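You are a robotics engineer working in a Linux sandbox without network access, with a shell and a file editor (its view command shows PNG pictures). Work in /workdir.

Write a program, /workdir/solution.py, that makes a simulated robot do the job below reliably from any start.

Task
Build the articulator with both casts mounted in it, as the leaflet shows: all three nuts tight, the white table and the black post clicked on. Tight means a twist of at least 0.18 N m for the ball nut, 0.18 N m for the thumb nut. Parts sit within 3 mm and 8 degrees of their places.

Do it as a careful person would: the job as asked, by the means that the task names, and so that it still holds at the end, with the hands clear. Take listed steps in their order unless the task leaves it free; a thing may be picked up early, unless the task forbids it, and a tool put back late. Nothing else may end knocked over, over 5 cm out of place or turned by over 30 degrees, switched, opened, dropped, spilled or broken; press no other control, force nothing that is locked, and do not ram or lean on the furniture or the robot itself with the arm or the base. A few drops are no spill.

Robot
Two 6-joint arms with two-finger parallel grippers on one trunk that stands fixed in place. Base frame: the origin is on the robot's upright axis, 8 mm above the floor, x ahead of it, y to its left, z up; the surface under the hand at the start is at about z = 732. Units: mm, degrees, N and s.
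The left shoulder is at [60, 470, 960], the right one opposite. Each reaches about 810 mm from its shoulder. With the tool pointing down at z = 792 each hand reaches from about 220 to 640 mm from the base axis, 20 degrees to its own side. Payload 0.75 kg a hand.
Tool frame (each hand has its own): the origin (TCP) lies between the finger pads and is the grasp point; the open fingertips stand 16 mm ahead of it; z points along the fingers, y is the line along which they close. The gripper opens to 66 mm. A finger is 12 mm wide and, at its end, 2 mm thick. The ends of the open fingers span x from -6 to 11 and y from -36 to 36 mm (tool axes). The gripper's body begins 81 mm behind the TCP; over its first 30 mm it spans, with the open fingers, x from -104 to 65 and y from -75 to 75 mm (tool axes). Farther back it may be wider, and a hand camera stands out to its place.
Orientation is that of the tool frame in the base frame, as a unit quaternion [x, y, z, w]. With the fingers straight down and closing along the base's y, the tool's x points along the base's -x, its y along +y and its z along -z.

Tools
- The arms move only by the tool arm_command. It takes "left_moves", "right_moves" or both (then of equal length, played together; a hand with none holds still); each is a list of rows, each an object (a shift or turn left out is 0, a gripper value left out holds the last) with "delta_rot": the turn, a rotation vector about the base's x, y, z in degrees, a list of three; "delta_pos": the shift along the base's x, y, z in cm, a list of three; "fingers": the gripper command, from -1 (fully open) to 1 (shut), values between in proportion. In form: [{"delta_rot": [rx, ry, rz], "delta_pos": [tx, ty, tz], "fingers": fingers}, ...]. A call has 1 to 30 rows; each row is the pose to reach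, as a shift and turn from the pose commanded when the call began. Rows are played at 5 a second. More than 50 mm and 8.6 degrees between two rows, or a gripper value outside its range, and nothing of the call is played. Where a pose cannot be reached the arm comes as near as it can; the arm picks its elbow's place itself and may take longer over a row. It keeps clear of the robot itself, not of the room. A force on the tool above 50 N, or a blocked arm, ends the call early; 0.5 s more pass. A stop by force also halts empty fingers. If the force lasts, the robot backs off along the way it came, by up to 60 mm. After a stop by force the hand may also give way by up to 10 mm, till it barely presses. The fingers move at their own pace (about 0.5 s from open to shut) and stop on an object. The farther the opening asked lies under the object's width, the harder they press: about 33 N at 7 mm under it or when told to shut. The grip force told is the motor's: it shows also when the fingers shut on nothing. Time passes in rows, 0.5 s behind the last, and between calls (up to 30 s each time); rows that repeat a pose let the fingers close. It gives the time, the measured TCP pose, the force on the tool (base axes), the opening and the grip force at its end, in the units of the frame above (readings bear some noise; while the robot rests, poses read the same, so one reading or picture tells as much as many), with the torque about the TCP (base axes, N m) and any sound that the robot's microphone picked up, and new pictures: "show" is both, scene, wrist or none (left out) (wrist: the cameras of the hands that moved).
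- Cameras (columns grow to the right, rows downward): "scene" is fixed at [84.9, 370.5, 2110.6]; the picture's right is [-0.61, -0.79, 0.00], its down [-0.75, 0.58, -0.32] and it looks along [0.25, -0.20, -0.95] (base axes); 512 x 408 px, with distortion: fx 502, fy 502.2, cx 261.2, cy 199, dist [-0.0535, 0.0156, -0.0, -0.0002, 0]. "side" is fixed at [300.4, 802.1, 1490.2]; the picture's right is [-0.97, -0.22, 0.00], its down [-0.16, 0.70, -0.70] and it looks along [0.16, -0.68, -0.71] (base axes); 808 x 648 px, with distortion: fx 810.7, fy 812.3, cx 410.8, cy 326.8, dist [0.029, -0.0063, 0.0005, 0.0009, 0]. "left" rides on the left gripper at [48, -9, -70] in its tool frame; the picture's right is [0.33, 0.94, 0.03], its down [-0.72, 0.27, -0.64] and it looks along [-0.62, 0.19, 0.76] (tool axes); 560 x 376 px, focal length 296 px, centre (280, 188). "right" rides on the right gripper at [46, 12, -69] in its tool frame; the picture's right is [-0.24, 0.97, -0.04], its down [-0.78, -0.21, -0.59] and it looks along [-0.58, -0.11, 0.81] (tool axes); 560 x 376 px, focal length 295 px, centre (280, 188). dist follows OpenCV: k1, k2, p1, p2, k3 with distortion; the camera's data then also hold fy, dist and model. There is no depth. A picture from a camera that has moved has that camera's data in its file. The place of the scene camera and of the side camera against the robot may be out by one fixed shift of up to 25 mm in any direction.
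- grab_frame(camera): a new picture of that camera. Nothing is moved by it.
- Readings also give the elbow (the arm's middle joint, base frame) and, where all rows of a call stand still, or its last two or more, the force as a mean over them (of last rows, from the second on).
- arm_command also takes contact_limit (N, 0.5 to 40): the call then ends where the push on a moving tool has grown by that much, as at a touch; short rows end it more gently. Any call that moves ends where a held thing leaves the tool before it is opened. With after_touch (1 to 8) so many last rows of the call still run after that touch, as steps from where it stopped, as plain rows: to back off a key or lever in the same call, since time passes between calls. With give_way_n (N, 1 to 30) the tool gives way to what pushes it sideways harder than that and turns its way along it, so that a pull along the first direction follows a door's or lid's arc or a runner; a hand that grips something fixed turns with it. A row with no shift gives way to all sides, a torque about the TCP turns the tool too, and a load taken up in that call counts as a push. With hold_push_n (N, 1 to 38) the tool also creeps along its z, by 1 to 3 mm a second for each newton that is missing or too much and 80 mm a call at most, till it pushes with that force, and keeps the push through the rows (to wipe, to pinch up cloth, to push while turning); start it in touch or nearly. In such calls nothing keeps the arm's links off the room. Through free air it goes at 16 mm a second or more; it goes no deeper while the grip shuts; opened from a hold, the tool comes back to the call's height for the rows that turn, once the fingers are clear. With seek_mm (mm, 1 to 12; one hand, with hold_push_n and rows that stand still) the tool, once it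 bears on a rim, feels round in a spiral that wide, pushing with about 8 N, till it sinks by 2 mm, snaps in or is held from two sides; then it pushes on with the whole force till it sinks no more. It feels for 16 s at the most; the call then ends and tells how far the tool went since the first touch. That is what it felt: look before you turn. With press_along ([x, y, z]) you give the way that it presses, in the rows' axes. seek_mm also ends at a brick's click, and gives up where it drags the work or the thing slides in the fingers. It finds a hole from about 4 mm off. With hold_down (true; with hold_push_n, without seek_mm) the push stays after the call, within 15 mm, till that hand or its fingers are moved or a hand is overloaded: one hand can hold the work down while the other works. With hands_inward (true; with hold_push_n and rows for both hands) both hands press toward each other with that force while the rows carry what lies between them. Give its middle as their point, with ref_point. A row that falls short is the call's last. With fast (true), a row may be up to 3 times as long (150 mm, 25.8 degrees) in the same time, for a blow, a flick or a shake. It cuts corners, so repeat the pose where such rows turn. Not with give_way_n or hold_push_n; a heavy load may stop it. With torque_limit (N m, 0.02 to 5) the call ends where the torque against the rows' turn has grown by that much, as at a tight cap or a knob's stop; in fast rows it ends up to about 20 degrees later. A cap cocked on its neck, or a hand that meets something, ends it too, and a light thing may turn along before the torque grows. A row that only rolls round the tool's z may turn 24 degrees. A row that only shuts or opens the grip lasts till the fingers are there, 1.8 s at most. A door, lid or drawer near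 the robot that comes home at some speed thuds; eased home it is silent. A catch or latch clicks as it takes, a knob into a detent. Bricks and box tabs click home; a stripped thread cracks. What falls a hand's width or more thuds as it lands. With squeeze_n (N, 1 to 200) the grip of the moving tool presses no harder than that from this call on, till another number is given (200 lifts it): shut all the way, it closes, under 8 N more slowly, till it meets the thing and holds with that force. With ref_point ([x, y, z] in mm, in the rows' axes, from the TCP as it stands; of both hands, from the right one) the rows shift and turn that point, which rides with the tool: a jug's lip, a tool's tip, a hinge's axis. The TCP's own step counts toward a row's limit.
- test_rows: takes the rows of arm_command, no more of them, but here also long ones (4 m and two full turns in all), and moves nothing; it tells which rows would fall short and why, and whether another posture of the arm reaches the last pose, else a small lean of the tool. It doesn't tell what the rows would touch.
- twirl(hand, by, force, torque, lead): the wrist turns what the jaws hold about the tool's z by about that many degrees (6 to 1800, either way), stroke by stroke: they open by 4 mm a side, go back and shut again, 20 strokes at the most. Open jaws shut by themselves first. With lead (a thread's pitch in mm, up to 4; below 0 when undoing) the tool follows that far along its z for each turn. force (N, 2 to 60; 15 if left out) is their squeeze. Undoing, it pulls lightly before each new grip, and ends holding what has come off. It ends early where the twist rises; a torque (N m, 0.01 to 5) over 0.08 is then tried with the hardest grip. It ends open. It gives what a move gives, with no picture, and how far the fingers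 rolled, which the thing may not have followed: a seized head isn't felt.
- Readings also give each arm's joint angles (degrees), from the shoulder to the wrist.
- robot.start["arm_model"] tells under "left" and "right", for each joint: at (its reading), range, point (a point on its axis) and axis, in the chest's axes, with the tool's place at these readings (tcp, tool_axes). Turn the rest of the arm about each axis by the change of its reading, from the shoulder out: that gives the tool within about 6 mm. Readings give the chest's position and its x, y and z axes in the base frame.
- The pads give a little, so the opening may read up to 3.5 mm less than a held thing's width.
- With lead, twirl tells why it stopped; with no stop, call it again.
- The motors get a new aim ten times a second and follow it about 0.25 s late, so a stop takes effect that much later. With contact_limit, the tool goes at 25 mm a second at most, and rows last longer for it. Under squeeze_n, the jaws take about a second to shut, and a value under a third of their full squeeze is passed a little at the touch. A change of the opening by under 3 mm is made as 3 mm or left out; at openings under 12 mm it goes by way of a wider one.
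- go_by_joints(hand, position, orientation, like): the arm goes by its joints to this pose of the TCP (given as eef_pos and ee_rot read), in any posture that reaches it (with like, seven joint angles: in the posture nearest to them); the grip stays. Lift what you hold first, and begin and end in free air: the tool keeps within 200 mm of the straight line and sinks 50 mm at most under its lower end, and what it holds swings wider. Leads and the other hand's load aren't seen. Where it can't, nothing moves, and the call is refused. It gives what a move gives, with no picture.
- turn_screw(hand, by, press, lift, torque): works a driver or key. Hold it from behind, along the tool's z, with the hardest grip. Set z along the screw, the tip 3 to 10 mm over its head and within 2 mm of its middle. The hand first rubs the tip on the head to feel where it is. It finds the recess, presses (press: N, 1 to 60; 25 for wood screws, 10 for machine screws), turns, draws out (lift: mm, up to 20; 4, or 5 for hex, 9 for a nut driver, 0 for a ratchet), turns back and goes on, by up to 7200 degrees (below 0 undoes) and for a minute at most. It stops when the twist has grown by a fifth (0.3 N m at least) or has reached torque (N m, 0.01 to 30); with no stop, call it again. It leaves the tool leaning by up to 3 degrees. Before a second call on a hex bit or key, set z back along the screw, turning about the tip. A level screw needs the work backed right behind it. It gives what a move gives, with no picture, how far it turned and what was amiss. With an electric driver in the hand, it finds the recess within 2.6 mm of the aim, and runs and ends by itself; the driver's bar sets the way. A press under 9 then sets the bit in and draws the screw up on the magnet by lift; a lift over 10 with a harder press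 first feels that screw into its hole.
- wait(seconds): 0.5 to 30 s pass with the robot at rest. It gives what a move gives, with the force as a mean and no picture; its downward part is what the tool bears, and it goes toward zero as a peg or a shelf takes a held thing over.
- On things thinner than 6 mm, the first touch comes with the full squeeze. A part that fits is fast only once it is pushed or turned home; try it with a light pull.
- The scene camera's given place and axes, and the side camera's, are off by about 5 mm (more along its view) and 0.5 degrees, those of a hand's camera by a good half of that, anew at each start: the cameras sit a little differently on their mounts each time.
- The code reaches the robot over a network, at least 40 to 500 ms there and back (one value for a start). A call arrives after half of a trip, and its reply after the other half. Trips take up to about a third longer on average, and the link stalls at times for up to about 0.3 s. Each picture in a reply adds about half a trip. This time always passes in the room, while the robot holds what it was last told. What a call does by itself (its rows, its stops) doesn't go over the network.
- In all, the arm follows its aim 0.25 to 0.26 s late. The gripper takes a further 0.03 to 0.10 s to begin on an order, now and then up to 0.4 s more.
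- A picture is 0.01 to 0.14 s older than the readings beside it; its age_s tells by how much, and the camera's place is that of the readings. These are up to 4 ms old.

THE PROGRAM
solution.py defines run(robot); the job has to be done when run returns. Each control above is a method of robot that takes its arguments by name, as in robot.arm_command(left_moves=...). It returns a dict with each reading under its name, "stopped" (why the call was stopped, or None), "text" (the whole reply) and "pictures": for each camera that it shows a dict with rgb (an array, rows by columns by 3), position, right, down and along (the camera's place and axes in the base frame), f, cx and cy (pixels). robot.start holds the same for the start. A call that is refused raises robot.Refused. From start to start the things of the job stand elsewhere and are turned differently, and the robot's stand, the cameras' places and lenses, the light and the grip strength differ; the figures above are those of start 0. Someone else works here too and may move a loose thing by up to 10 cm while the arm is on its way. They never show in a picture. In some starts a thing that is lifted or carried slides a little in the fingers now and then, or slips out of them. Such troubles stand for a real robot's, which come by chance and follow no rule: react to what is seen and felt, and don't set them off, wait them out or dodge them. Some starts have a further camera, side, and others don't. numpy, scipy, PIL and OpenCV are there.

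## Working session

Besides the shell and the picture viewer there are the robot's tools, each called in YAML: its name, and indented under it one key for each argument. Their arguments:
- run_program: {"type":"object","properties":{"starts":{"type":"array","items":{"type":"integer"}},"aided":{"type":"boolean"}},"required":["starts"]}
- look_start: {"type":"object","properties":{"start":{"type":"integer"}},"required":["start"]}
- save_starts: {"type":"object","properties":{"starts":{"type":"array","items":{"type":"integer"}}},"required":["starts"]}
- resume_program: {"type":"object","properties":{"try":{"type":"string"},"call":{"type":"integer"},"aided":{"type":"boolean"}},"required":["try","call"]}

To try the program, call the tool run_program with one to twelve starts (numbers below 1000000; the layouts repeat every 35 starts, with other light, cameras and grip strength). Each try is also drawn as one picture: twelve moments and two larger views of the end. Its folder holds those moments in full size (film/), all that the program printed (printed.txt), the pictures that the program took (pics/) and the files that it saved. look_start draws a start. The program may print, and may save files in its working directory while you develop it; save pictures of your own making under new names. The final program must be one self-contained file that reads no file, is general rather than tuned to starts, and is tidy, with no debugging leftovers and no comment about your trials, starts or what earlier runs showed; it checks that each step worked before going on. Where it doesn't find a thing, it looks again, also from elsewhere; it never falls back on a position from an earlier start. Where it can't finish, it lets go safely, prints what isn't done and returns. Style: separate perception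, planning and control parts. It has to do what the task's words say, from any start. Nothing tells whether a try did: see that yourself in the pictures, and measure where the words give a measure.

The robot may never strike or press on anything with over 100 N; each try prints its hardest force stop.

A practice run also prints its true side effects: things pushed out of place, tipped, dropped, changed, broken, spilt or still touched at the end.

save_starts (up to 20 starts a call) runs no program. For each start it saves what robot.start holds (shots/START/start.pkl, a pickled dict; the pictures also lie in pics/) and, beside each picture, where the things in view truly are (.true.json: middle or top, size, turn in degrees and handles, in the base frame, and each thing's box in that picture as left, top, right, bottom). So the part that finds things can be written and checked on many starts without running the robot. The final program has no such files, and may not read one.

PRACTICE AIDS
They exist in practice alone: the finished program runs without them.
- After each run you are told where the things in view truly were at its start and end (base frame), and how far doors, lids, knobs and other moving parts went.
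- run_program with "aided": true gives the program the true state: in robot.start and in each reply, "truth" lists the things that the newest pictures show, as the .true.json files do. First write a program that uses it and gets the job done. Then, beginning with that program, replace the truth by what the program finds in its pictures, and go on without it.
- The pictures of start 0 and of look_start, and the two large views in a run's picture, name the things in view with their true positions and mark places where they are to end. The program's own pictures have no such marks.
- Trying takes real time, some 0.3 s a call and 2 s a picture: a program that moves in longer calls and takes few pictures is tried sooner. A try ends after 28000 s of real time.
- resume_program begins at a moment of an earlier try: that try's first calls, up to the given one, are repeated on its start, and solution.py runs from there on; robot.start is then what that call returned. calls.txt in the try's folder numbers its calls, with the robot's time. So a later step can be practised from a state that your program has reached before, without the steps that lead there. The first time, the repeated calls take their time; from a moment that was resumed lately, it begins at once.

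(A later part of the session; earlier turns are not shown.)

```bash
cd /workdir && cat src/8_control.py; sed -n 1,330p src/9_skills.py
```

```text
# ======================================================================================
# Control
# ======================================================================================

class Trouble(Exception):
    """A step did not come off as it should."""


STROKE = 165.0  # the tool rolls from minus this to this while it turns a nut
THREAD_PITCH = 1.0


class Arm:
    """Drives one arm. Its joints are soft and stick, so each aim leads its joint by a learnt angle."""

    LINK_WEIGHTS = (7.8, 7.4, 8.3)  # N: upper arm, forearm, hand
    SAG = np.array([0.0, 0.145, 0.105, 0.65, 0.35, 0.0])  # degrees for each N m of the arm's own weight
    SOFTNESS = np.array([0.29, 0.29, 0.19, 1.3, 0.62, 1.44])  # degrees for each N m of a load
    STICTION = np.array([0.15, 0.6, 0.18, 0.14, 0.18, 0.19])  # degrees
    LIFT = np.array([0.0, -0.2, 0.0, 0.0, 0.0, 0.0])  # degrees: the shoulder rubs harder on its way up
    NEGLIGIBLE = np.array([0.012, 0.03, 0.02, 0.04, 0.04, 0.12])  # degrees
    ASTRAY = 1.3  # degrees: a joint that ends farther off its nominal lead shows that a row fell short

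    def __init__(self, robot, hand):
        self.robot, self.hand, self.side, self.partner = robot, hand, hand.side, None
        self.joints = joint_reading(robot.start, self.side)
        self.ways = np.zeros(6)
        self.burden, self.pace, self.clicked = 0.0, 1.0, False
        self.learnt = {way: np.zeros(6) for way in (-1, 1)}
        self.aim = self.joints + self.lead(self.joints, self.ways)
        self.take_reply(robot.start)

    @property
    def tool(self):
        self.hand.take_posture(self.joints, self.ways, self.opening)
        return self.hand.tool.place()

    @property
    def twist(self):
        """The torque against tightening, in N m."""
        return self.reply[f"{self.side}_torque"][2]

    def take_reply(self, reply):
        joints = joint_reading(reply, self.side)
        self.ways = np.where(np.abs(joints - self.joints) > 0.2, np.sign(joints - self.joints), self.ways)
        self.reply, self.joints, self.opening = reply, joints, reply[f"{self.side}_gripper_width"]
        self.hand.take_posture(self.joints, self.ways, self.opening)

    def weight_torques(self, joints):
        tool, points, axes = chain(self.side, joints)
        centres = (points[1] + points[2]) / 2, (points[2] + points[3]) / 2, carry(tool, np.array([-5.0, 0, -105.0]))
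        torques = np.zeros(6)
        for weight, centre, count in zip(self.LINK_WEIGHTS, centres, (2, 3, 6)):
            torques[:count] -= weight * np.cross(axes, centre - points)[:count, 2] / 1000
        return torques

    def learnt_lead(self, ways):
        return ((1 + ways) * self.learnt[1] + (1 - ways) * self.learnt[-1]) / 2

    def lead(self, joints, ways):
        """How far the aim has to lie from the joints to turn them these ways, or to leave them at rest."""
        weight = self.weight_torques(joints)
        return (ways * (self.STICTION + 0.06 * np.abs(weight)) - self.SAG * weight + self.LIFT + self.learnt_lead(ways)
                - self.burden * self.give(joints, FINGERTIP))

    def give(self, joints, point):
        """How far the joints yield to each newton that bears down on a point which rides with the tool."""
        tool, points, axes = chain(self.side, joints)
        return -self.SOFTNESS * np.cross(axes, carry(tool, point) - points)[:, 2] / 1000

    def thrust(self, joints, force, point):
        """The lead with which the joints push such a point straight down."""
        return self.lead(joints, np.array([0, 1, 1, 0, 0, 0]) * min(1.0, force / 5)) + force * self.give(joints, point)

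    def slack_aim(self):
        """The aim with which the arm stays where it is and presses on nothing. A stop leaves it so."""
        return self.joints - self.SAG * self.weight_torques(self.joints)

    def rows_between(self, first, last, speed):
        step = to_twist(invert(forward(self.side, first)) @ forward(self.side, last))
        turn = max(np.degrees(np.linalg.norm(step[3:])), abs(last[5] - first[5]))
        count = int(max(np.linalg.norm(step[:3]) / 49, turn / 8.5) / speed) + 1
        if count == 1:
            return [last]
        aims = np.linspace(first, last, count + 1 + count // 8)
        return [row for pair in zip(aims, aims[1:]) for row in self.rows_between(*pair, speed)]

    def play(self, aims, opening=None, **options):
        """Sends the aims, with as many rows between them as the robot's limits ask for."""
        speed = 2.5 if options.get("fast") else self.pace
        rows = [row for pair in zip([self.aim, *aims], aims) for row in self.rows_between(*pair, speed)]
        grip = {} if opening is None else {"fingers": float(np.clip(1 - 2 * opening / FULL_OPENING, -1, 1))}
        show = options.pop("show", "none")
        while rows:
            batch, rows = rows[:30], rows[30:]
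            origin = forward(self.side, self.aim)
            moves = [dict(delta_pos=((tool[:3, 3] - origin[:3, 3]) / 10).tolist(),
                          delta_rot=np.degrees(to_twist(pose(tool[:3, :3] @ origin[:3, :3].T))[3:]).tolist(), **grip)
                     for tool in (forward(self.side, aim) for aim in batch)]
            try:
                reply = self.robot.arm_command(**{f"{self.side}_moves": moves}, show="none" if rows else show, **options)
            except self.robot.Refused as refusal:
                raise Trouble(f"a move was refused: {refusal}") from refusal
            self.clicked |= any(sound in reply["text"].partition("heard")[2] for sound in ("snap", "click"))
            for arm in (self, self.partner):
                arm.take_reply(reply)
                if reply["stopped"]:
                    arm.aim = arm.slack_aim()
            if reply["stopped"]:
                return False
            self.aim = batch[-1]
        return True

    def follow(self, path, free=True, rest=2, **options):
        """Takes the joints along a path. In free air, it learns the lead from where they end."""
        start, aims = self.joints, []
        for before, joints in zip([start, *path], path):
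            ways = np.sign(joints - before) * (np.abs(joints - before) > self.NEGLIGIBLE)
            aims.append(joints + self.lead(joints, ways))
        if not self.play(aims + aims[-1:] * rest, **options):
            raise Trouble(f"the {self.side} arm was stopped: {self.reply['stopped']}")
        if free and rest:
            self.learn(path[-1] - self.joints, ways)

    def learn(self, lag, ways):
        """Adapts the leads to how far the joints lag, or else finds out anew where the robot has its aim."""
        surplus = lag + self.learnt_lead(ways)
        if np.abs(surplus).max() > self.ASTRAY:
            self.aim = self.aim - surplus
            self.learnt = {way: np.zeros(6) for way in (-1, 1)}
        else:
            for way, learnt in self.learnt.items():
                learnt += np.where(ways == way, 0.25, 0.08 * np.abs(ways)) * lag

    def joints_for(self, tool):
        joints = self.hand.joints_near(tool)
        if np.linalg.norm(self.hand.tool_at(joints)[:3, 3] - tool[:3, 3]) > 40:
            raise Trouble(f"the {self.side} arm cannot reach that far")
        return joints

    def line(self, goal, step):
        start = self.tool
        twist = to_twist(invert(start) @ goal)
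        count = int(max(np.linalg.norm(twist[:3]) / step, np.degrees(np.linalg.norm(twist[3:])) / 7.5)) + 1
        return [self.joints_for(start @ from_twist(twist * k / count)) for k in range(1, count + 1)]

    def move(self, goal, step=20.0, **options):
        """Takes the tool along a straight line."""
        self.follow(self.line(goal, step), **options)

    def miss(self, goal, point):
        """How far a point that rides with the tool is from where it should be."""
        return carry(self.tool, point) - carry(goal, point)

    def settle(self, goal, point, tolerance, tries=6):
        """Brings a point that rides with the tool right over its place."""
        for _ in range(tries):
            miss = self.miss(goal, point)
            if np.linalg.norm(miss[:2]) < tolerance and abs(miss[2]) < 0.5 + 2 * tolerance:
                break
            self.move(goal)

    def shot(self):
        """A picture from where the arm rests."""
        if self.side not in (self.reply.get("pictures") or {}):
            self.play([self.aim], show="wrist")
        return Shot(self.side, View(self.reply["pictures"][self.side]), self.joints, self.ways, self.opening)


    def grip(self, opening, **options):
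        self.play([self.aim] * 2, opening, **options)

    def relax(self):
        """Stops pressing, but does not turn back."""
        self.burden, self.pace, self.clicked = 0.0, 1.0, False
        self.play([np.append((self.joints + self.lead(self.joints, np.zeros(6)))[:5], self.aim[5])] * 2)

    def lift(self, height, pace):
        """Lifts a load that is to be carried at a share of the full pace, and learns its weight from the arm's sag."""
        goal, self.pace = shift(z=height) @ self.tool, pace
        self.move(goal, 8, free=False, show="wrist")
        each = (forward(self.side, self.joints + self.give(self.joints, FINGERTIP)) - forward(self.side, self.joints))[2, 3]
        self.burden = np.clip((self.miss(goal, FINGERTIP)[2] + 1.0) / each, 0, 2 / pace)

    def wiggle(self, point):
        """Rubs a point that rides with the tool round in a small spiral, pushing lightly, so that a hole finds its peg."""
        about, tool = pose(None, carry(self.tool, point)), self.tool
        path = [about @ pose(rot_z(1.5 * np.sin(phase / 35)), rot_z(phase) @ (0.8 + phase / 450, 0, -5)) @ invert(about) @ tool
                for phase in range(0, 1080, 40)]
        self.follow([self.joints_for(tool) for tool in path], free=False, rest=0)

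    def press(self, force, point=FINGERTIP):
        return self.play([self.joints + self.thrust(self.joints, force, point)] * 3)

    def spin(self, start, angles, force, point, **options):
        """Turns the tool from a posture about the line through the wrist and a point, and pushes that point down."""
        tool, points, _ = chain(self.side, start)
        wrist, axis = pose(None, points[3]), unit(carry(tool, point) - points[3])
        path = [inverse(self.side, wrist @ from_twist([0, 0, 0, *np.radians(angle) * axis]) @ invert(wrist) @ tool)
                for angle in angles]
        return self.play([joints + self.thrust(joints, force, point) for joints in path], **options)

    def upright_at(self, point, roll):
        """The tool pose that has the nut pad at a point, with the last joint at an angle."""
        yaw = heading(point - SHOULDER[self.side]) - roll - self.hand.arm.misreading[5]
        rotation = pointing_down(yaw, np.degrees(NUT_PAD[0] / (WRIST_TO_TOOL + NUT_PAD[2])))
        return pose(rotation, point - rotation @ NUT_PAD)


class Worker:
    """Looks, grips, sets down, presses and screws with the two arms."""

    # x, y, z, yaw and lean of the left tool for a look over its half of the bench
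    SURVEY = ((240, 40, 1010, -30, -15), (360, 160, 1060, 90, -30), (440, 120, 1060, 60, -30), (480, 280, 1060, 90, -30),
              (480, 320, 1010, 30, -30), (520, 280, 1010, -90, -15), (520, 320, 1010, -60, -15), (520, 360, 1060, -90, -30),
              (240, 400, 1010, -90, -30), (320, 400, 1060, 0, -30))
    PARKING = (300, 480, 1010, 0, 0)
    CLICK_FORCES = (12, 22, 30, 36)
    PECKS = ((0, 0), (0, 0), (2, 0), (-2, 0), (0, 1.5), (0, -1.5))  # where a part is tried, along the tool's x and y
    BRACE_FORCE = 20
    TIGHT = 0.31  # N m as the wrist reads it, with its friction of up to 0.07

    def __init__(self, robot):
        self.world = World(robot.start)
        self.belief, self.frame = self.world.belief, self.world.part(FRAME)
        self.finder, self.planner = Finder(self.world), None
        self.arms = {side: Arm(robot, hand) for side, hand in self.world.hands.items()}
        for side, arm in self.arms.items():
            arm.partner = self.arms[OTHER[side]]

    # ---- Moving about ----

    @staticmethod
    def posture(arm, x, y, z, yaw, lean):
        mirror = np.sign(SHOULDER[arm.side][1])
        return pose(pointing_down(mirror * yaw, lean), (x, mirror * y, z))

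    def park(self, arm, solids=()):
        goal = self.posture(arm, *self.PARKING)
        if np.linalg.norm(arm.miss(goal, FINGERTIP)) > 50:
            arm.follow(self.planner.flight(arm.side, arm.tool, goal, solids) if self.planner else [arm.joints_for(goal)])

    def fly(self, arm, goal, opening=None, solids=()):
        """Takes a hand through the air. The other one makes room, unless it is among the solids to avoid."""
        if not solids:
            self.park(arm.partner)
        arm.follow(self.planner.flight(arm.side, arm.tool, goal, solids), rest=3, opening=opening, show="wrist")

    # ---- Looking ----

    def tour(self, aside=0):
        """Shots of the whole bench."""
        shots = []
        for side, order in (("left", 1), ("right", -1)):
            arm = self.arms[side]
            if self.world.load(side):
                continue
            self.park(arm.partner)
            if self.planner:
                self.park(arm)
            for x, y, z, yaw, lean in self.SURVEY[::order]:
                arm.follow([arm.joints_for(self.posture(arm, x - abs(aside), y, z, yaw + aside, lean))], rest=3, show="wrist")
                shots.append(arm.shot())
        return shots

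    def survey(self):
        shots = [arm.shot() for arm in self.arms.values()]
        for aside in (0, 20, -20):
            fresh = self.tour(aside)
            shots += fresh
            if not aside:
                for shot in shots:
                    self.world.see_fingers(shot)
                self.finder.learn_bench_colour(shots)
            self.finder.find_kit(shots)
            missing = [part.kind.name for part in self.world.kit if not part.parent]
            if not missing:
                self.planner = Planner(self.world, BenchMap(self.finder, shots))
                return
        raise Trouble("not found: " + ", ".join(missing))

    def search(self, part):
        """Finds a part that is not where it was believed to be: first around that place, then all over the bench."""
        spot, shots = part.place()[:3, 3] * (1, 1, 0) + self.world.bench_height * UP, []
        for side, tool in self.planner.viewpoints(spot, (290, 350, 420)):
            self.fly(self.arms[side], tool, FULL_OPENING)
            shots.append(self.arms[side].shot())
        if not self.finder.find_again(part, shots, np.clip(spot[:2] + [[-150], [150]], *WORK_AREA)):
            if not self.finder.find_again(part, shots + self.tour(), WORK_AREA):
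                raise Trouble(f"the {part.kind.name} is nowhere to be seen")

    def look(self, arm, part):
        if part is self.world.load(arm.side):
            deviations, about = self.world.leeway(part)
            self.belief.loosen(part, 0.08 * deviations, about)
        return self.world.watch(arm.shot(), part)

    def look_at_work(self, arm):
        """Follows the frame, the parts on it and the part in the hand. Tells whether the work is still there."""
        shot = arm.shot()
        if self.world.load(arm.side):
            self.look(arm, self.world.load(arm.side))
        evidence = self.world.watch(shot, self.frame)
        return evidence + sum(self.world.see(shot, part) for part in self.world.riders(self.frame)) >= 0

    # ---- Taking and putting ----

    def pick(self, arm, part, grasp):
        """Takes a part and lifts it clear."""
        def goal(back=0.0):
            return part.place() @ grasp.tool @ shift(z=-back)

        planned, lift = goal(), HOLDS[part.kind].lift
        if part.parent is self.frame:
            lift = 20 + next(step.entry for step in STEPS if step.kind is part.kind)
        self.fly(arm, goal(55), grasp.opening)
        for back in (18, 0):
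            if self.look(arm, part) < 0:
                self.search(part)
                if np.abs(to_twist(invert(planned) @ goal()) / spread(8, 12)).max() > 1:
                    raise Trouble(f"the {part.kind.name} has been moved")
                self.fly(arm, goal(55), grasp.opening)
                self.look(arm, part)
            if back:
                arm.move(goal(back), 12, show="wrist")
        arm.settle(goal(18), FINGERTIP, (grasp.opening - grasp.width) / 6, 3)
        arm.move(goal(), 5)
        arm.settle(goal(), FINGERTIP, 0.8, 3)
        self.close_on(arm, part, grasp)
        arm.lift(lift, HOLDS[part.kind].pace)
        self.look(arm, part)

    def close_on(self, arm, part, grasp):
        arm.grip(0, squeeze_n=HOLDS[part.kind].squeeze)
        if not -6 < arm.opening - grasp.width < 5:
            raise Trouble(f"the fingers did not close on the {part.kind.name}")
        self.belief.hand_over(part, arm.hand.tool)
        pads = grasp.tool @ pose(None, FINGERTIP)
        self.belief.loosen(part, spread((0.6, 1.5, 0.3), (0.7, 0.7, 2.0)), pads)
        self.belief.assume(arm.hand.tool, part, invert(grasp.tool), spread((9, 0.4, 9), 30), pads)

    def lower(self, arm, place, entry, look, allowance=np.inf):
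        """Lowers the part in a hand to a place, which is asked for anew after each look. Tells if it got down."""
        part = self.world.load(arm.side)

        def goal(height):
            return shift(z=height) @ place() @ invert(part.local)

        def sink(height):
            arm.move(goal(height - 2.5), 3 if height > entry - 25 else 7, free=False)
            if height:
                self.look(arm, part)
            miss = arm.miss(goal(height), part.local[:3, 3])
            return arm.clicked or miss[2] < allowance and np.linalg.norm(miss[:2]) < allowance + 3

        arm.move(goal(entry + 4), 10, show="wrist")
        look(arm)
        arm.settle(goal(entry + 3), part.local[:3, 3], 0.5)
        for height in sorted({max(entry - 9, 0), 0}, reverse=True):
            down = sink(height)
            if not down and part.kind is not PIN:
                arm.wiggle(part.local[:3, 3])
                down = sink(height)
            if not down:
                arm.move(shift(z=goal(entry + 4)[2, 3] - arm.tool[2, 3]) @ arm.tool, 6, free=False)
                return False
        return True

    def let_go(self, arm, parent):
        """Opens the hand and draws it back."""
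        part = self.world.load(arm.side)
        arm.relax()
        self.belief.hand_over(part, parent)
        arm.grip(min(arm.opening + 12, FULL_OPENING), squeeze_n=200)
        arm.follow(arm.line(arm.tool @ shift(z=-24), 6) + [arm.joints_for(arm.tool @ shift(z=-back)) for back in (38, 55)],
                   show="wrist")

    def put_down(self, arm, place=None):
        """Stands or lays the part in a hand on the bench, at the given place if it can go there as it is held."""
        part = self.world.load(arm.side)
        for _ in range(3):
            if place is None or not self.planner.fits(arm.side, place):
                place = self.planner.put_away(arm.side)
            if place is None:
                raise Trouble(f"there is no room to put the {part.kind.name} down")
            self.fly(arm, shift(z=35) @ place @ invert(part.local))
            self.look(arm, part)
            if self.planner.fits(arm.side, place):
                break
        self.lower(arm, lambda: place, 3, lambda _: self.look(arm, part))
        self.let_go(arm, self.world.bench)
        deviations, about = self.world.leeway(part)
        self.belief.restart(part, self.world.bench, invert(self.world.bench.place()) @ place, 0.3 * deviations, about)
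        if self.look(arm, part) <= 0:
            self.search(part)

    def hover(self, arm, goal):
        """Takes a hand to a pose high over the work, and makes sure that the work is still below."""
        for _ in range(3):
            self.fly(arm, goal())
            if self.look_at_work(arm):
                return
            self.search(self.frame)
        raise Trouble("the frame does not show clearly")

    def insert(self, arm, seat, step):
        """Puts the part in a hand on its seat, and pushes it home if it has to click."""
        part = self.world.load(arm.side)
        self.hover(arm, lambda: shift(z=step.entry + 35) @ seat() @ invert(part.local))
        if not self.planner.fits(arm.side, seat()):
            raise Trouble(f"the {part.kind.name} cannot be put in as it is held")
        try:
            self.peck(arm, seat, step)
            if step.fastening:
                self.push_home(arm, part.local[:3, 3], self.CLICK_FORCES[:-1])
        except Trouble:
            if not arm.clicked:
                raise
        part.clicked_on = arm.clicked and step.fastening == "click"
        self.leave_on(arm, seat())

    def peck(self, arm, seat, step):
        """Lowers the part in a hand till it goes in, a little aside each further time."""
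        for attempt, aside in enumerate(self.PECKS):
            aside = shift(*arm.tool[:2, :2] @ aside)
            allowance = min(2.2 + 0.5 * attempt, 3.7) + 2 * bool(step.fastening)
            if self.lower(arm, lambda: aside @ seat(), step.entry, self.look_at_work, allowance):
                return
        raise Trouble(f"the {step.kind.name} does not go in")

    def leave_on(self, arm, seat):
        part = self.world.load(arm.side)
        self.let_go(arm, self.frame)
        self.belief.restart(part, self.frame, invert(self.frame.place()) @ seat, spread(0.5, (0.5, 0.5, 1.2)))

    # ---- Pressing and screwing ----

    def push_home(self, arm, point, forces):
        """Pushes harder and harder till a click is heard."""
        height = arm.tool[2, 3]
        for force in forces:
            if arm.clicked or arm.tool[2, 3] < height - 7 or not arm.press(force, point):
                break

    def poke(self, part):
        """Pushes a part that stands on its stud home with the fingertips. Returns the arm that did."""
        top = carry(self.world.sized(part.place()), part.shape.height * UP)
        _, side, tool = self.planner.poke(SHOULDER, top, Obstacles(self.planner.bench, self.planner.layout(part)), 4.0)
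        if not side:
            raise Trouble(f"no hand can push the {part.kind.name} home")
        arm = self.arms[side]
        try:
            self.touch(arm, invert(self.frame.place()) @ tool)
            self.push_home(arm, FINGERTIP, self.CLICK_FORCES)
        finally:
            part.clicked_on = arm.clicked
        self.withdraw(arm)
        return arm

    def touch(self, arm, tool, solids=()):
        """Sets the shut fingertips on the work. The tool's pose is given in the frame's axes."""
        self.fly(arm, self.frame.place() @ tool @ shift(z=-60), 0, solids)
        self.look_at_work(arm)
        arm.move(shift(z=5) @ self.frame.place() @ tool, 12, show="wrist")
        self.look_at_work(arm)
        arm.settle(shift(z=4) @ self.frame.place() @ tool, FINGERTIP, 0.8, 3)
        arm.move(shift(z=-3) @ self.frame.place() @ tool, 3, free=False)

    def withdraw(self, arm):
        arm.relax()
        arm.move(shift(z=6) @ arm.tool, 3, rest=0)
        arm.move(arm.tool @ shift(z=-55), 12, show="wrist")

    def screw(self, arm, nut, seat, step):
        """Runs a nut down its thread and tightens it. For a ball nut the other hand holds the frame down."""
        helper = arm.partner if step.kind is BALL_NUT else None
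        self.hover(arm, lambda: arm.upright_at(seat()[:3, 3] + (step.entry + 32) * UP, -STROKE))
        sweep = self.planner.sweep(arm.side, seat())
        try:
            if helper:
                tool = self.planner.brace(arm.side, self.frame.place(), seat(), self.planner.layout(nut))[2]
                if tool is None:
                    raise Trouble("no hand can hold the frame")
                self.touch(helper, invert(self.frame.place()) @ tool, sweep)
                helper.press(self.BRACE_FORCE)
            if self.world.load(arm.side):
                self.look_at_work(arm)
                if angle_between(nut.place()[:3, 2], UP) > 6:
                    raise Trouble(f"the {nut.kind.name} sits askew in the fingers")
                turn = pose(rot_z(heading((invert(seat()) @ nut.place())[:3, 0])))
                self.lower(arm, lambda: shift(z=step.entry - 1) @ seat() @ turn, 1, self.look_at_work)
            self.run_down(arm, helper, nut, seat, step)
        finally:
            if helper:
                self.withdraw(helper)
                self.park(helper, sweep)

    def run_down(self, arm, helper, nut, seat, step):
        """Turns a nut stroke by stroke till it is tight, and lets go of it."""
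        height, twists = nut.place()[2, 3] - seat()[2, 3], []
        try:
            for stroke in range(int(step.entry) + 8):
                if stroke or not self.world.load(arm.side):
                    height = self.regrip(arm, nut, seat, height)
                roll, pad = arm.joints[5], NUT_PAD if stroke else nut.local[:3, 3]
                push = 0 if helper or height > 2 else 8
                free = arm.spin(arm.joints, np.arange(8, STROKE - roll, 8), push, pad, torque_limit=0.05)
                if not free or arm.twist > 0.18:
                    twists.append(self.tighten(arm, helper, pad))
                height = max(0.0, height - THREAD_PITCH * (arm.joints[5] - roll) / 360)
                if twists and twists[-1] > self.TIGHT or sum(twist > self.TIGHT - 0.09 for twist in twists) > 2:
                    return
            raise Trouble(f"the {nut.kind.name} does not get tight")
        finally:
            if self.world.load(arm.side):
                self.leave_on(arm, shift(z=height) @ seat())

    def regrip(self, arm, nut, seat, height):
        """Lets go of a nut, rolls back and takes it again. Returns its height over its seat."""
        hold = HOLDS[nut.kind]
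        width = self.world.scale * hold.lines[0][0]
        self.belief.restart(nut, self.frame, invert(self.frame.place()) @ shift(z=height) @ seat(), spread((0.5, 0.5, 0.6), 0.3))
        arm.relax()
        arm.grip(width + 11)
        arm.move(shift(z=8) @ arm.tool, 4, rest=0)
        arm.follow([arm.joints_for(arm.upright_at(nut.place()[:3, 3] + (hold.tips + 10) * UP, -STROKE))],
                   rest=3, fast=True, show="wrist")
        self.look_at_work(arm)
        if self.look(arm, nut) < -0.02:
            nut.lose()
            raise Trouble(f"the {nut.kind.name} has come off")
        goal = arm.upright_at(nut.place()[:3, 3] + max(hold.tips, 3.0 - height) * UP, -STROKE)
        arm.move(goal, 4)
        arm.settle(goal, NUT_PAD, 0.6, 4)
        self.close_on(arm, nut, Grasp(invert(nut.place()) @ goal, width, 0))
        return nut.place()[2, 3] - seat()[2, 3]
```

```bash
cd /workdir && sed -n '331,$p' src/9_skills.py
```

```text
    def tighten(self, arm, helper, pad):
        """Turns on in small steps till the twist is high enough or the fingers slip. Returns the highest twist."""
        if helper:
            helper.press(self.BRACE_FORCE)
        start, opening, twist = arm.joints, arm.opening, 0.0
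        for angle in np.arange(5, min(50, JOINT_STOPS[1, 5] - start[5]), 4):
            if twist > self.TIGHT or arm.opening < max(opening - 3, 15):
                break
            arm.spin(start, [angle] * 2, 0 if helper else 15, pad)
            twist = max(twist, arm.twist)
        return twist

    # ---- After trouble ----

    def recover(self):
        """Frees the hands and raises them. What one of them still holds is put on the bench."""
        for arm in self.arms.values():
            part = self.world.load(arm.side)
            if part and arm.opening < 4:
                part.lose()
            if self.world.load(arm.side):
                arm.move(shift(z=self.planner.way_out(part)) @ arm.tool, 6, free=False)
                self.put_down(arm)
            elif carry(arm.tool, FINGERTIP)[2] < self.world.bench_height + 160:
                arm.relax()
                arm.grip(min(arm.opening + 12, FULL_OPENING))
                self.withdraw(arm)

    def clear_hands(self):
        self.recover()
        for arm in self.arms.values():
            self.park(arm)


# ======================================================================================
# The job
# ======================================================================================

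class Job:
    ATTEMPTS = 7

    def __init__(self, robot):
        self.worker = Worker(robot)
        self.world, self.frame = self.worker.world, self.worker.frame
        self.mounted = []

    @property
    def steps_left(self):
        return STEPS[len(self.mounted):]

    def seat(self, step):
        """Where a step's part has to go, lined up with the part that takes it."""
        seat = self.worker.planner.seat(step, self.frame.place())
        if step.guide is not FRAME:
            own = next(other for other in STEPS if other.kind is step.guide)
            seat[:2, 3] = carry(self.world.sized(self.world.part(step.guide).place()), np.subtract(step.seat, own.seat))[:2]
        return seat

    def fetch(self, part, place, sides=SHOULDER, step=None):
        """Takes a part so that it can be put at a place, by way of the bench if need be. Returns that last leg."""
        worker = self.worker
        if not part.parent:
            worker.search(part)
        for _ in range(4):
            leg = worker.planner.next_leg(part, place, sides, step)[0]
            if not leg.side:
                break
            worker.pick(worker.arms[leg.side], part, leg.grasp)
            if leg.place is place:
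                return leg
            worker.put_down(worker.arms[leg.side], leg.place @ leg.twin)
        raise Trouble(f"no hand can bring the {part.kind.name} to its place")

    def place_frame(self):
        if not self.frame.known:
            self.worker.search(self.frame)
        site = self.worker.planner.site(self.steps_left)
        if site is not None:
            self.worker.put_down(self.worker.arms[self.fetch(self.frame, site).side], site)

    def mount(self, part, step):
        """Does one step of the leaflet, or what is left of it after a setback."""
        worker, planner = self.worker, self.worker.planner
        if not self.frame.known:
            worker.search(self.frame)
        started = bool(step.fastening) and part.parent is self.frame and np.linalg.norm(self.misfit(part, step)[:2]) < 3
        if step.fastening == "screw":
            sides = planner.screwing_sides(step, self.frame.place(), planner.layout(part))
            if not sides:
                raise Trouble(f"no hand can turn the {part.kind.name} where the frame stands")
            arm = worker.arms[min(sides, key=sides.get) if started else self.fetch(part, self.seat(step), sides, step).side]
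            worker.screw(arm, part, lambda: self.seat(step), step)
            self.check(arm, part, step)
        elif not started:
            leg = self.fetch(part, self.seat(step), step=step)
            worker.insert(worker.arms[leg.side], lambda: self.seat(step) @ leg.twin, step)
            self.check(worker.arms[leg.side], part, step)
        if step.fastening == "click" and not part.clicked_on:
            self.check(worker.poke(part), part, step)
            if not part.clicked_on:
                raise Trouble(f"the {part.kind.name} has not clicked")

    def misfit(self, part, step):
        """How far a part's middle is from its place along the frame's axes, and by how much it is turned."""
        miss, centre = invert(self.worker.planner.seat(step, np.eye(4))) @ part.local, self.world.scale * part.shape.centre
        yaw = heading(miss[:3, 0])
        return (*(carry(miss, centre) - rot_z(yaw * (part.kind.period < 360)) @ centre),
                wrap(yaw, part.kind.period) if part.kind.period else 0.0, angle_between(miss[:3, 2], UP))

    def check(self, arm, part, step):
        """Makes sure by sight that a part sits on its seat. In doubt, it looks from elsewhere too."""
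        worker, before = self.worker, self.world.belief.snapshot()
        for side, tool in [(arm.side, None)] + worker.planner.viewpoints(part.place()[:3, 3], (190, 230, 280))[:2]:
            self.world.belief.restore(before)
            if tool is not None:
                worker.fly(worker.arms[side], tool, FULL_OPENING)
            if not worker.look_at_work(worker.arms[side]):
                worker.search(self.frame)
                before = self.world.belief.snapshot()
            evidence, misfit = worker.look(worker.arms[side], part), self.misfit(part, step)
            distance = np.linalg.norm(misfit[:2] if step.fastening == "click" else misfit[:3])
            if part.clicked_on or evidence > 0 and distance < 2.8 and np.linalg.norm(misfit[3:]) < 6.5:
                return
        if evidence < 0:
            part.lose()
        raise Trouble(f"the {part.kind.name} does not sit right")

    def persist(self, action, *arguments):
        """Tries an action till it comes off, and brings the hands to order after each failure."""
        for attempt in range(self.ATTEMPTS):
            try:
                if self.worker.planner:
                    self.worker.planner.whim = 8.0 * max(0, attempt - 1)
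                if attempt:
                    self.worker.recover()
                return action(*arguments)
            except Trouble as trouble:
                print(f"Setback: {trouble}.")
        raise Trouble("too many setbacks in one step")

    def build(self):
        if not self.worker.planner:
            self.persist(self.worker.survey)
        if not self.mounted:
            self.persist(self.place_frame)
        for step in self.steps_left:
            loose = [part for part in self.world.kit if part.kind is step.kind and part not in self.mounted]
            part = min(loose, key=lambda part: np.linalg.norm((part.place() - self.seat(step))[:3, 3]))
            self.persist(self.mount, part, step)
            self.mounted.append(part)


def run(robot):
    job = Job(robot)
    try:
        job.build()
        print("The articulator is built.")
    except Trouble as trouble:
        print(f"Giving up: {trouble}. Not done: {', '.join(step.kind.name for step in job.steps_left)}.")
    try:
        job.persist(job.worker.clear_hands)
    except Trouble:
        print("Not done: the hands are not clear.")
```

```bash
cd /workdir && cat dev/hx.py; cat solution.py; cat lg; cat dev/stats.py; cat dev/ed.py; ls; ls dev; ls -d */ ; free -m
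```

```text
"""dev harness: logging, pickling, resume"""
import sol,pickle,copyreg,time,os,traceback,glob
from sol import *
from PIL import Image
np.set_printoptions(precision=1,suppress=True,linewidth=250)
KIND={'articulator frame':FRAME,'upper arm':ARM,'cross bar':CROSS_BAR,'black mounting plate':BLACK_PLATE,'red mounting plate':RED_PLATE,'wax bite':WAX,'yellow mounted cast':YELLOW_CAST,'blue mounted cast':BLUE_CAST,'pin table':TABLE,'thumb nut':THUMB_NUT,'ball nut':BALL_NUT,'column':COLUMN,'prop post':POST,'incisal pin':PIN}
def kind_of(n): return next(k for k in KIT if k.name==n)
def shape_of(n): return kind_of(n).shape
sol.kind_of=kind_of; sol.shape_of=shape_of; kind_of.__module__=shape_of.__module__='sol'
copyreg.pickle(Kind,lambda k:(kind_of,(k.name,))); copyreg.pickle(Shape,lambda s:(shape_of,(next(k.name for k in KIT if k.shape is s),)))
class S: n=0; job=None; depth=0; pic=0; truth=[]; shots=[]
def log(*a): print(f'{S.n:4d}'+' '*S.depth,*a,file=open('log.txt','a'))
def f(v): return '('+' '.join(f'{x:.1f}' for x in v)+')'
def extra(r):
    t=r['text'].split('chest axes')[-1].strip().split('\n')[1:]
    return ' | '.join(l for l in t if l.strip() and not l.startswith(('stopped','stops so far')) and 'mean force' not in l and '.png' not in l and not l.startswith(('pictures','truth')))[:300]
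class Rob:
    def __init__(s,r): s.r=r; s.start=r.start; s.Refused=r.Refused
    def arm_command(s,**kw):
        r=s.r.arm_command(**kw); S.n+=1
        if r.get('pictures') and 'truth' in r: S.truth=r['truth']
        e=extra(r)
        if r['stopped'] or e: log('!!',r['stopped'] or '',e)
        return r
def state(p):
    W=S.job.world; F=W.part(FRAME); P=p.place(); c=carry(W.sized(P),p.shape.centre)
    o=f'bel {f(c)} y{heading(P[:3,0]):.0f} t{angle_between(P[:3,2],UP):.1f}'
    T=[t for t in S.truth if KIND.get(t['name']) is p.kind]
    if T:
        t=min(T,key=lambda t:np.linalg.norm(t['centre']-c)); o+=f" | true-bel {f(t['centre']-c)} y{t['yaw']:.0f} t{t.get('tilt',0):.0f}"
        tf=[t for t in S.truth if KIND.get(t['name']) is FRAME]
        if tf and p.parent is F:
            tf=tf[0]; o+=' inframe '+f((rot_z(tf['yaw']).T@(np.array(t['centre'])-tf['centre'])+(0,0,tf['size'][2]/2-t['size'][2]/2))/W.scale+(F.shape.centre-p.shape.centre)*(1,1,0))
    if p.parent is F: o+=' loc '+f(p.local[:3,3]/W.scale)
    return o
def overlay(arm,parts,tag):
    W=S.job.world; sh=arm.shot(); im=cv2.resize((255*(arm.reply['pictures'][arm.side]['rgb']/255.)**.7).astype(np.uint8),None,fx=2,fy=2,interpolation=cv2.INTER_CUBIC)
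    for p in parts:
        c=Contour(sh.view,p.shape,W.belief.relation(arm.hand.camera,p)[0],W.scale,W.screens(arm.hand,p))
        for u in np.round(c.pixels*2+.5).astype(int): im[u[1]:u[1]+2,u[0]:u[0]+2]=(255,0,255)
    Image.fromarray(im).save(f'o{S.n:04d}_{tag}.jpg',quality=88)
def wrap_(cls,name,after=None,before=None,indent=False):
    fn=getattr(cls,name)
    def g(self,*a,**k):
        if before: before(self,*a,**k)
        S.depth+=indent
        try: r=fn(self,*a,**k)
        except Trouble as e:
            if not hasattr(e,'told'): e.told=1; log('TROUBLE',e)
            raise
        finally: S.depth-=indent
        if after: after(self,r,*a,**k)
        return r
    setattr(cls,name,g)
def dump(tag):
    j=S.job; A=j.worker.arms.values(); r=next(iter(A)).robot
    for a in A: a.robot=None
    pickle.dump(j,open(f's{S.n}.pkl','wb'))
    for a in A: a.robot=r
    log('DUMP',tag,'t',max(a.reply['time_s'] for a in A),'real',round(time.time()-S.t0))
def ft(a): return f"F{f(a.reply[a.side+'_ft_force'])} T{a.reply[a.side+'_torque'][2]} w{a.opening} tip{f(carry(a.tool,FINGERTIP))}"
def tool(T): return f'lean {np.degrees(np.arctan2(-T[2,0],-T[2,2])):.0f} tilt {np.degrees(np.arcsin(T[2,1])):.0f}'
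def install():
    for n in ('search','put_down','hover','insert','push_home','touch','screw','recover','let_go','tighten','tour','poke'):
        if hasattr(Worker,n): wrap_(Worker,n,before=lambda s,*a,n=n,**k:log(n),indent=True)
    wrap_(Worker,'pick',before=lambda s,a,p,g:log('pick',a.side,p.kind.name,tool(p.place()@g.tool),'q',a.hand.joints_for(p.place()@g.tool).round()),indent=True)
    wrap_(Worker,'look',lambda s,r,a,p,*_,**k:(log(f'look {p.kind.name} {r:.2f}',state(p)),overlay(a,[p],p.kind.name.split()[0])))
    def law(s,r,a,*_,**k):
        p=s.world.load(a.side); log('work',r,state(s.frame),*(['\n'+' '*(9+S.depth),state(p)] if p else [])); overlay(a,[s.frame]+[q for q in s.world.parts if q is p or q.parent is s.frame],'work')
    wrap_(Worker,'look_at_work',law)
    def rec(W,sh,p):
        a=S.job.worker.arms[sh.side]; pickle.dump((W,(a.side,a.reply['pictures'][a.side],a.joints,a.ways,a.opening),W.kit.index(p),S.truth),open(f'w{S.n:04d}_{W.kit.index(p)}.pkl','wb'))
    wrap_(World,'watch',before=rec)
    def fa(F,p,shots,area): pickle.dump((F,p,[(s.side,s.view.raw,s.joints,s.ways,s.opening) for s in shots],area,S.truth),open(f'f{S.n:04d}.pkl','wb'))
    wrap_(Finder,'find_again',lambda F,r,p,*_:log('found',r,state(p)),fa); wrap_(View,'__init__',lambda v,r,p:setattr(v,'raw',p))
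    wrap_(Arm,'wiggle',lambda a,r,p:log('wiggled',ft(a)),lambda a,p:log('wiggle',ft(a)))
    wrap_(Worker,'lower',lambda s,r,a,pl,*_,**k:log('lower',r,f(s.world.load(a.side).place()[:3,3]-pl()[:3,3]),tool(a.tool),ft(a)))
    wrap_(Worker,'close_on',lambda s,r,a,p,g:log('shut',round(g.width,1),ft(a)))
    wrap_(Arm,'settle',lambda a,r,g,p,*_,**k:log('settle',f(a.miss(g,p))))
    wrap_(Arm,'press',lambda a,r,F,*_,**k:log('press',a.side,F,ft(a)))
    wrap_(Arm,'spin',lambda a,r,*_,**k:log('spin',r,round(a.joints[5]),ft(a)))
    wrap_(Arm,'play',lambda a,r,*_,**k:print(S.n,int(a.side=='left'),int(r),*np.round([*a.aim,*a.joints,*a.reply[a.side+'_ft_force'],*a.reply[a.side+'_torque'],a.burden,a.reply['time_s']],2),file=open('aims.txt','a')))
    wrap_(Arm,'learn',before=lambda a,lag,w:log('ASTRAY',a.side,lag,a.learnt_lead(w),a.joints.round()) if np.abs(lag+a.learnt_lead(w)).max()>a.ASTRAY else 0)
    wrap_(Arm,'lift',lambda a,r,*_:log('burden',round(a.burden,1)))
    wrap_(Job,'mount',before=lambda j,p,st:dump('== '+st.kind.name))
    wrap_(Job,'place_frame',before=lambda j:dump('== frame'))
    wrap_(Arm,'shot',lambda a,r:S.shots.append((a.side,a.reply['pictures'][a.side],a.joints,a.ways,a.opening)) if not S.job.worker.planner else 0)
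    def sv(s,r): pickle.dump((S.start,S.shots),open('survey.pkl','wb')); S.shots=[]; log('scale',round(s.world.scale,3),'bench',round(s.world.bench_height,1),*[a.hand.arm.errors[:6] for a in s.arms.values()])
    wrap_(Worker,'survey',sv)
def main(robot,steps=99):
    S.t0=time.time(); install(); R=Rob(robot); S.start=robot.start; init=Job.__init__
    def make(j,r):
        S.job=j
        if robot.start['time_s']>1:
            fn=open('/workdir/dev/resume.txt').read().strip(); S.n=int(os.path.basename(fn)[1:-4]); vars(j).update(vars(pickle.load(open(fn,'rb'))))
            for a in j.worker.arms.values(): a.robot=r
        else: init(j,r)
    Job.__init__=make
    def stop(j,p,st):
        if len(j.mounted)>=steps or os.path.exists('/workdir/STOP'): raise KeyboardInterrupt
    wrap_(Job,'mount',before=stop)
    try: sol.run(R); log('END',len(S.job.mounted),'real',round(time.time()-S.t0))
    except KeyboardInterrupt: dump('stop')
    except Exception: log('CRASH',traceback.format_exc()[-1200:]); print('CRASH')
    if S.shots: pickle.dump((S.start,S.shots),open('survey.pkl','wb'))
import sys; sys.path.insert(0,'/workdir/dev')
import hx
def run(robot):
    hx.Job.ATTEMPTS=4
    hx.main(robot)
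#!/bin/bash
# lg RUN_START from to [grep -v pattern]
d=$(ls -d /workdir/runs/*$1 | tail -1)
awk -v a=${2:-0} -v b=${3:-9999} '/^ *[0-9]+ /{n=$1} n>=a&&n<=b' $d/log.txt | grep -v "${4:-zzzz}" | sed 's/  */ /g; s/true-bel/d/; s/-0\.0/0/g; s/\.0\([ )]\)/\1/g' | cut -c1-${W:-170}
"""per part: in-hand error against the frame, pecks, final misfit"""
import sys,re,glob,collections,numpy as np
np.set_printoptions(precision=1,suppress=True,linewidth=250)
R=collections.defaultdict(lambda:collections.defaultdict(list))
v=lambda s:np.array(s.split(),float)
for fn in [f for a in sys.argv[1:] for f in sorted(glob.glob(f'/workdir/runs/{a}*/log.txt'))]:
    L=open(fn).read().split('\n'); name=None; last=None; tag=fn.split('/')[3].split('start')[1]
    for i,l in enumerate(L):
        m=re.search(r'DUMP == (.*) t ',l)
        if m: name=m[1]; last=None; first=True; fin=None
        if ' work ' in l and L[i+1].strip().startswith('bel'):
            a=re.search(r'y(\S+) t(\S+) \| true-bel \((.*?)\) y(\S+) t(\S+)',l); b=re.search(r'y(\S+) t(\S+) \| true-bel \((.*?)\) y(\S+) t(\S+)',L[i+1])
            if a and b: d=v(b[3])-v(a[3]); last=(np.hypot(*d[:2]),d[2],float(b[5]))
        if re.search(r'lower|wiggle ',l) and last and first: R[name]['hand'].append((*last,int(tag))); first=False
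        if 'wiggle ' in l: R[name]['wig'].append(tag)
        if 'lower False' in l: R[name]['peck'].append(tag)
        m=re.search(r'look (.*) \S+ bel.* y(\S+) t(\S+) inframe \((.*?)\) loc \((.*?)\)',l)
        if m and re.search('DUMP|END',L[i+1]):
            a=re.search(r'true-bel \(.*?\) y(\S+)',L[i-1]); R[name]['fin'].append((*v(m[4]),((float(m[2])-float(a[1])+90)%180-90) if a else 0,float(m[3]),*(v(m[5])-v(m[4]))))
for n,r in R.items():
    H=np.array(r['hand']).reshape(-1,4); F=np.array(r['fin']).reshape(-1,8)
    if not len(F): continue
    if n in('column','ball nut'): F[:,0]=abs(F[:,0])
    if not re.search('bar|plate|cast|wax|arm',n): F[:,3]=0
    print(f"{n:12s} n{len(F)} xy {np.median(H[:,0]):.1f} max {H[:,0].max():.1f}@{H[H[:,0].argmax(),3]:.0f} z {H[:,1].mean():.1f}±{H[:,1].std():.1f} tilt {H[:,2].max():.0f} | fin",np.median(F[:,:4],0),'dev',np.abs(F[:,:5]-np.r_[np.median(F[:,:3],0),0,0]).max(0),'bias',np.median(F[:,5:],0),'wig',','.join(r['wig']),'peck',','.join(r['peck']))
def sub(fn,*pairs):
    fn='/workdir/src/'+fn if '/' not in fn else fn
    s=open(fn).read()
    for a,b in pairs:
        assert s.count(a)==1,(fn,a,s.count(a)); s=s.replace(a,b)
    open(fn,'w').write(s)
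def between(fn,a,b,new):
    fn='/workdir/src/'+fn; s=open(fn).read(); i=s.index(a); j=s.index(b,i+1) if b else len(s); open(fn,'w').write(s[:i]+new+s[j:])
build.sh
dev
lg
pics
runs
shots
solution.py
src
start0
view
__pycache__
aims.py
arm0.py
ba.npy
ba.py
cal.py
cal2.py
cls.py
cmdfit.py
col.pkl
col.py
common.py
cover.py
crops.py
ctl.py
e_screw.py
e_tight.py
ed.py
exp.py
fing.pkl
fing.py
fing2.py
fix.py
fric.py
fric2.py
fric3.py
hx.py
inh.py
inh2.py
kin.py
log.txt
maps.py
mfit.py
mock.py
off.py
ov.pkl
ov.py
pin1.py
pin2.py
pin3.py
reach.py
recs.pkl
recs.py
rect.py
refit.py
resume.txt
sfm.py
show.py
sol.py
sol_old.py
stats.py
stub.py
sv.py
t1.py
t2.py
t3.py
tf.py
tm.py
tp.py
vw.py
w0.pkl
w1.pkl
w20.pkl
dev/
pics/
runs/
shots/
src/
start0/
view/
               total        used        free      shared  buff/cache   available
Mem:            3984         361        3454          13         405        3623
Swap:              0           0           0
```

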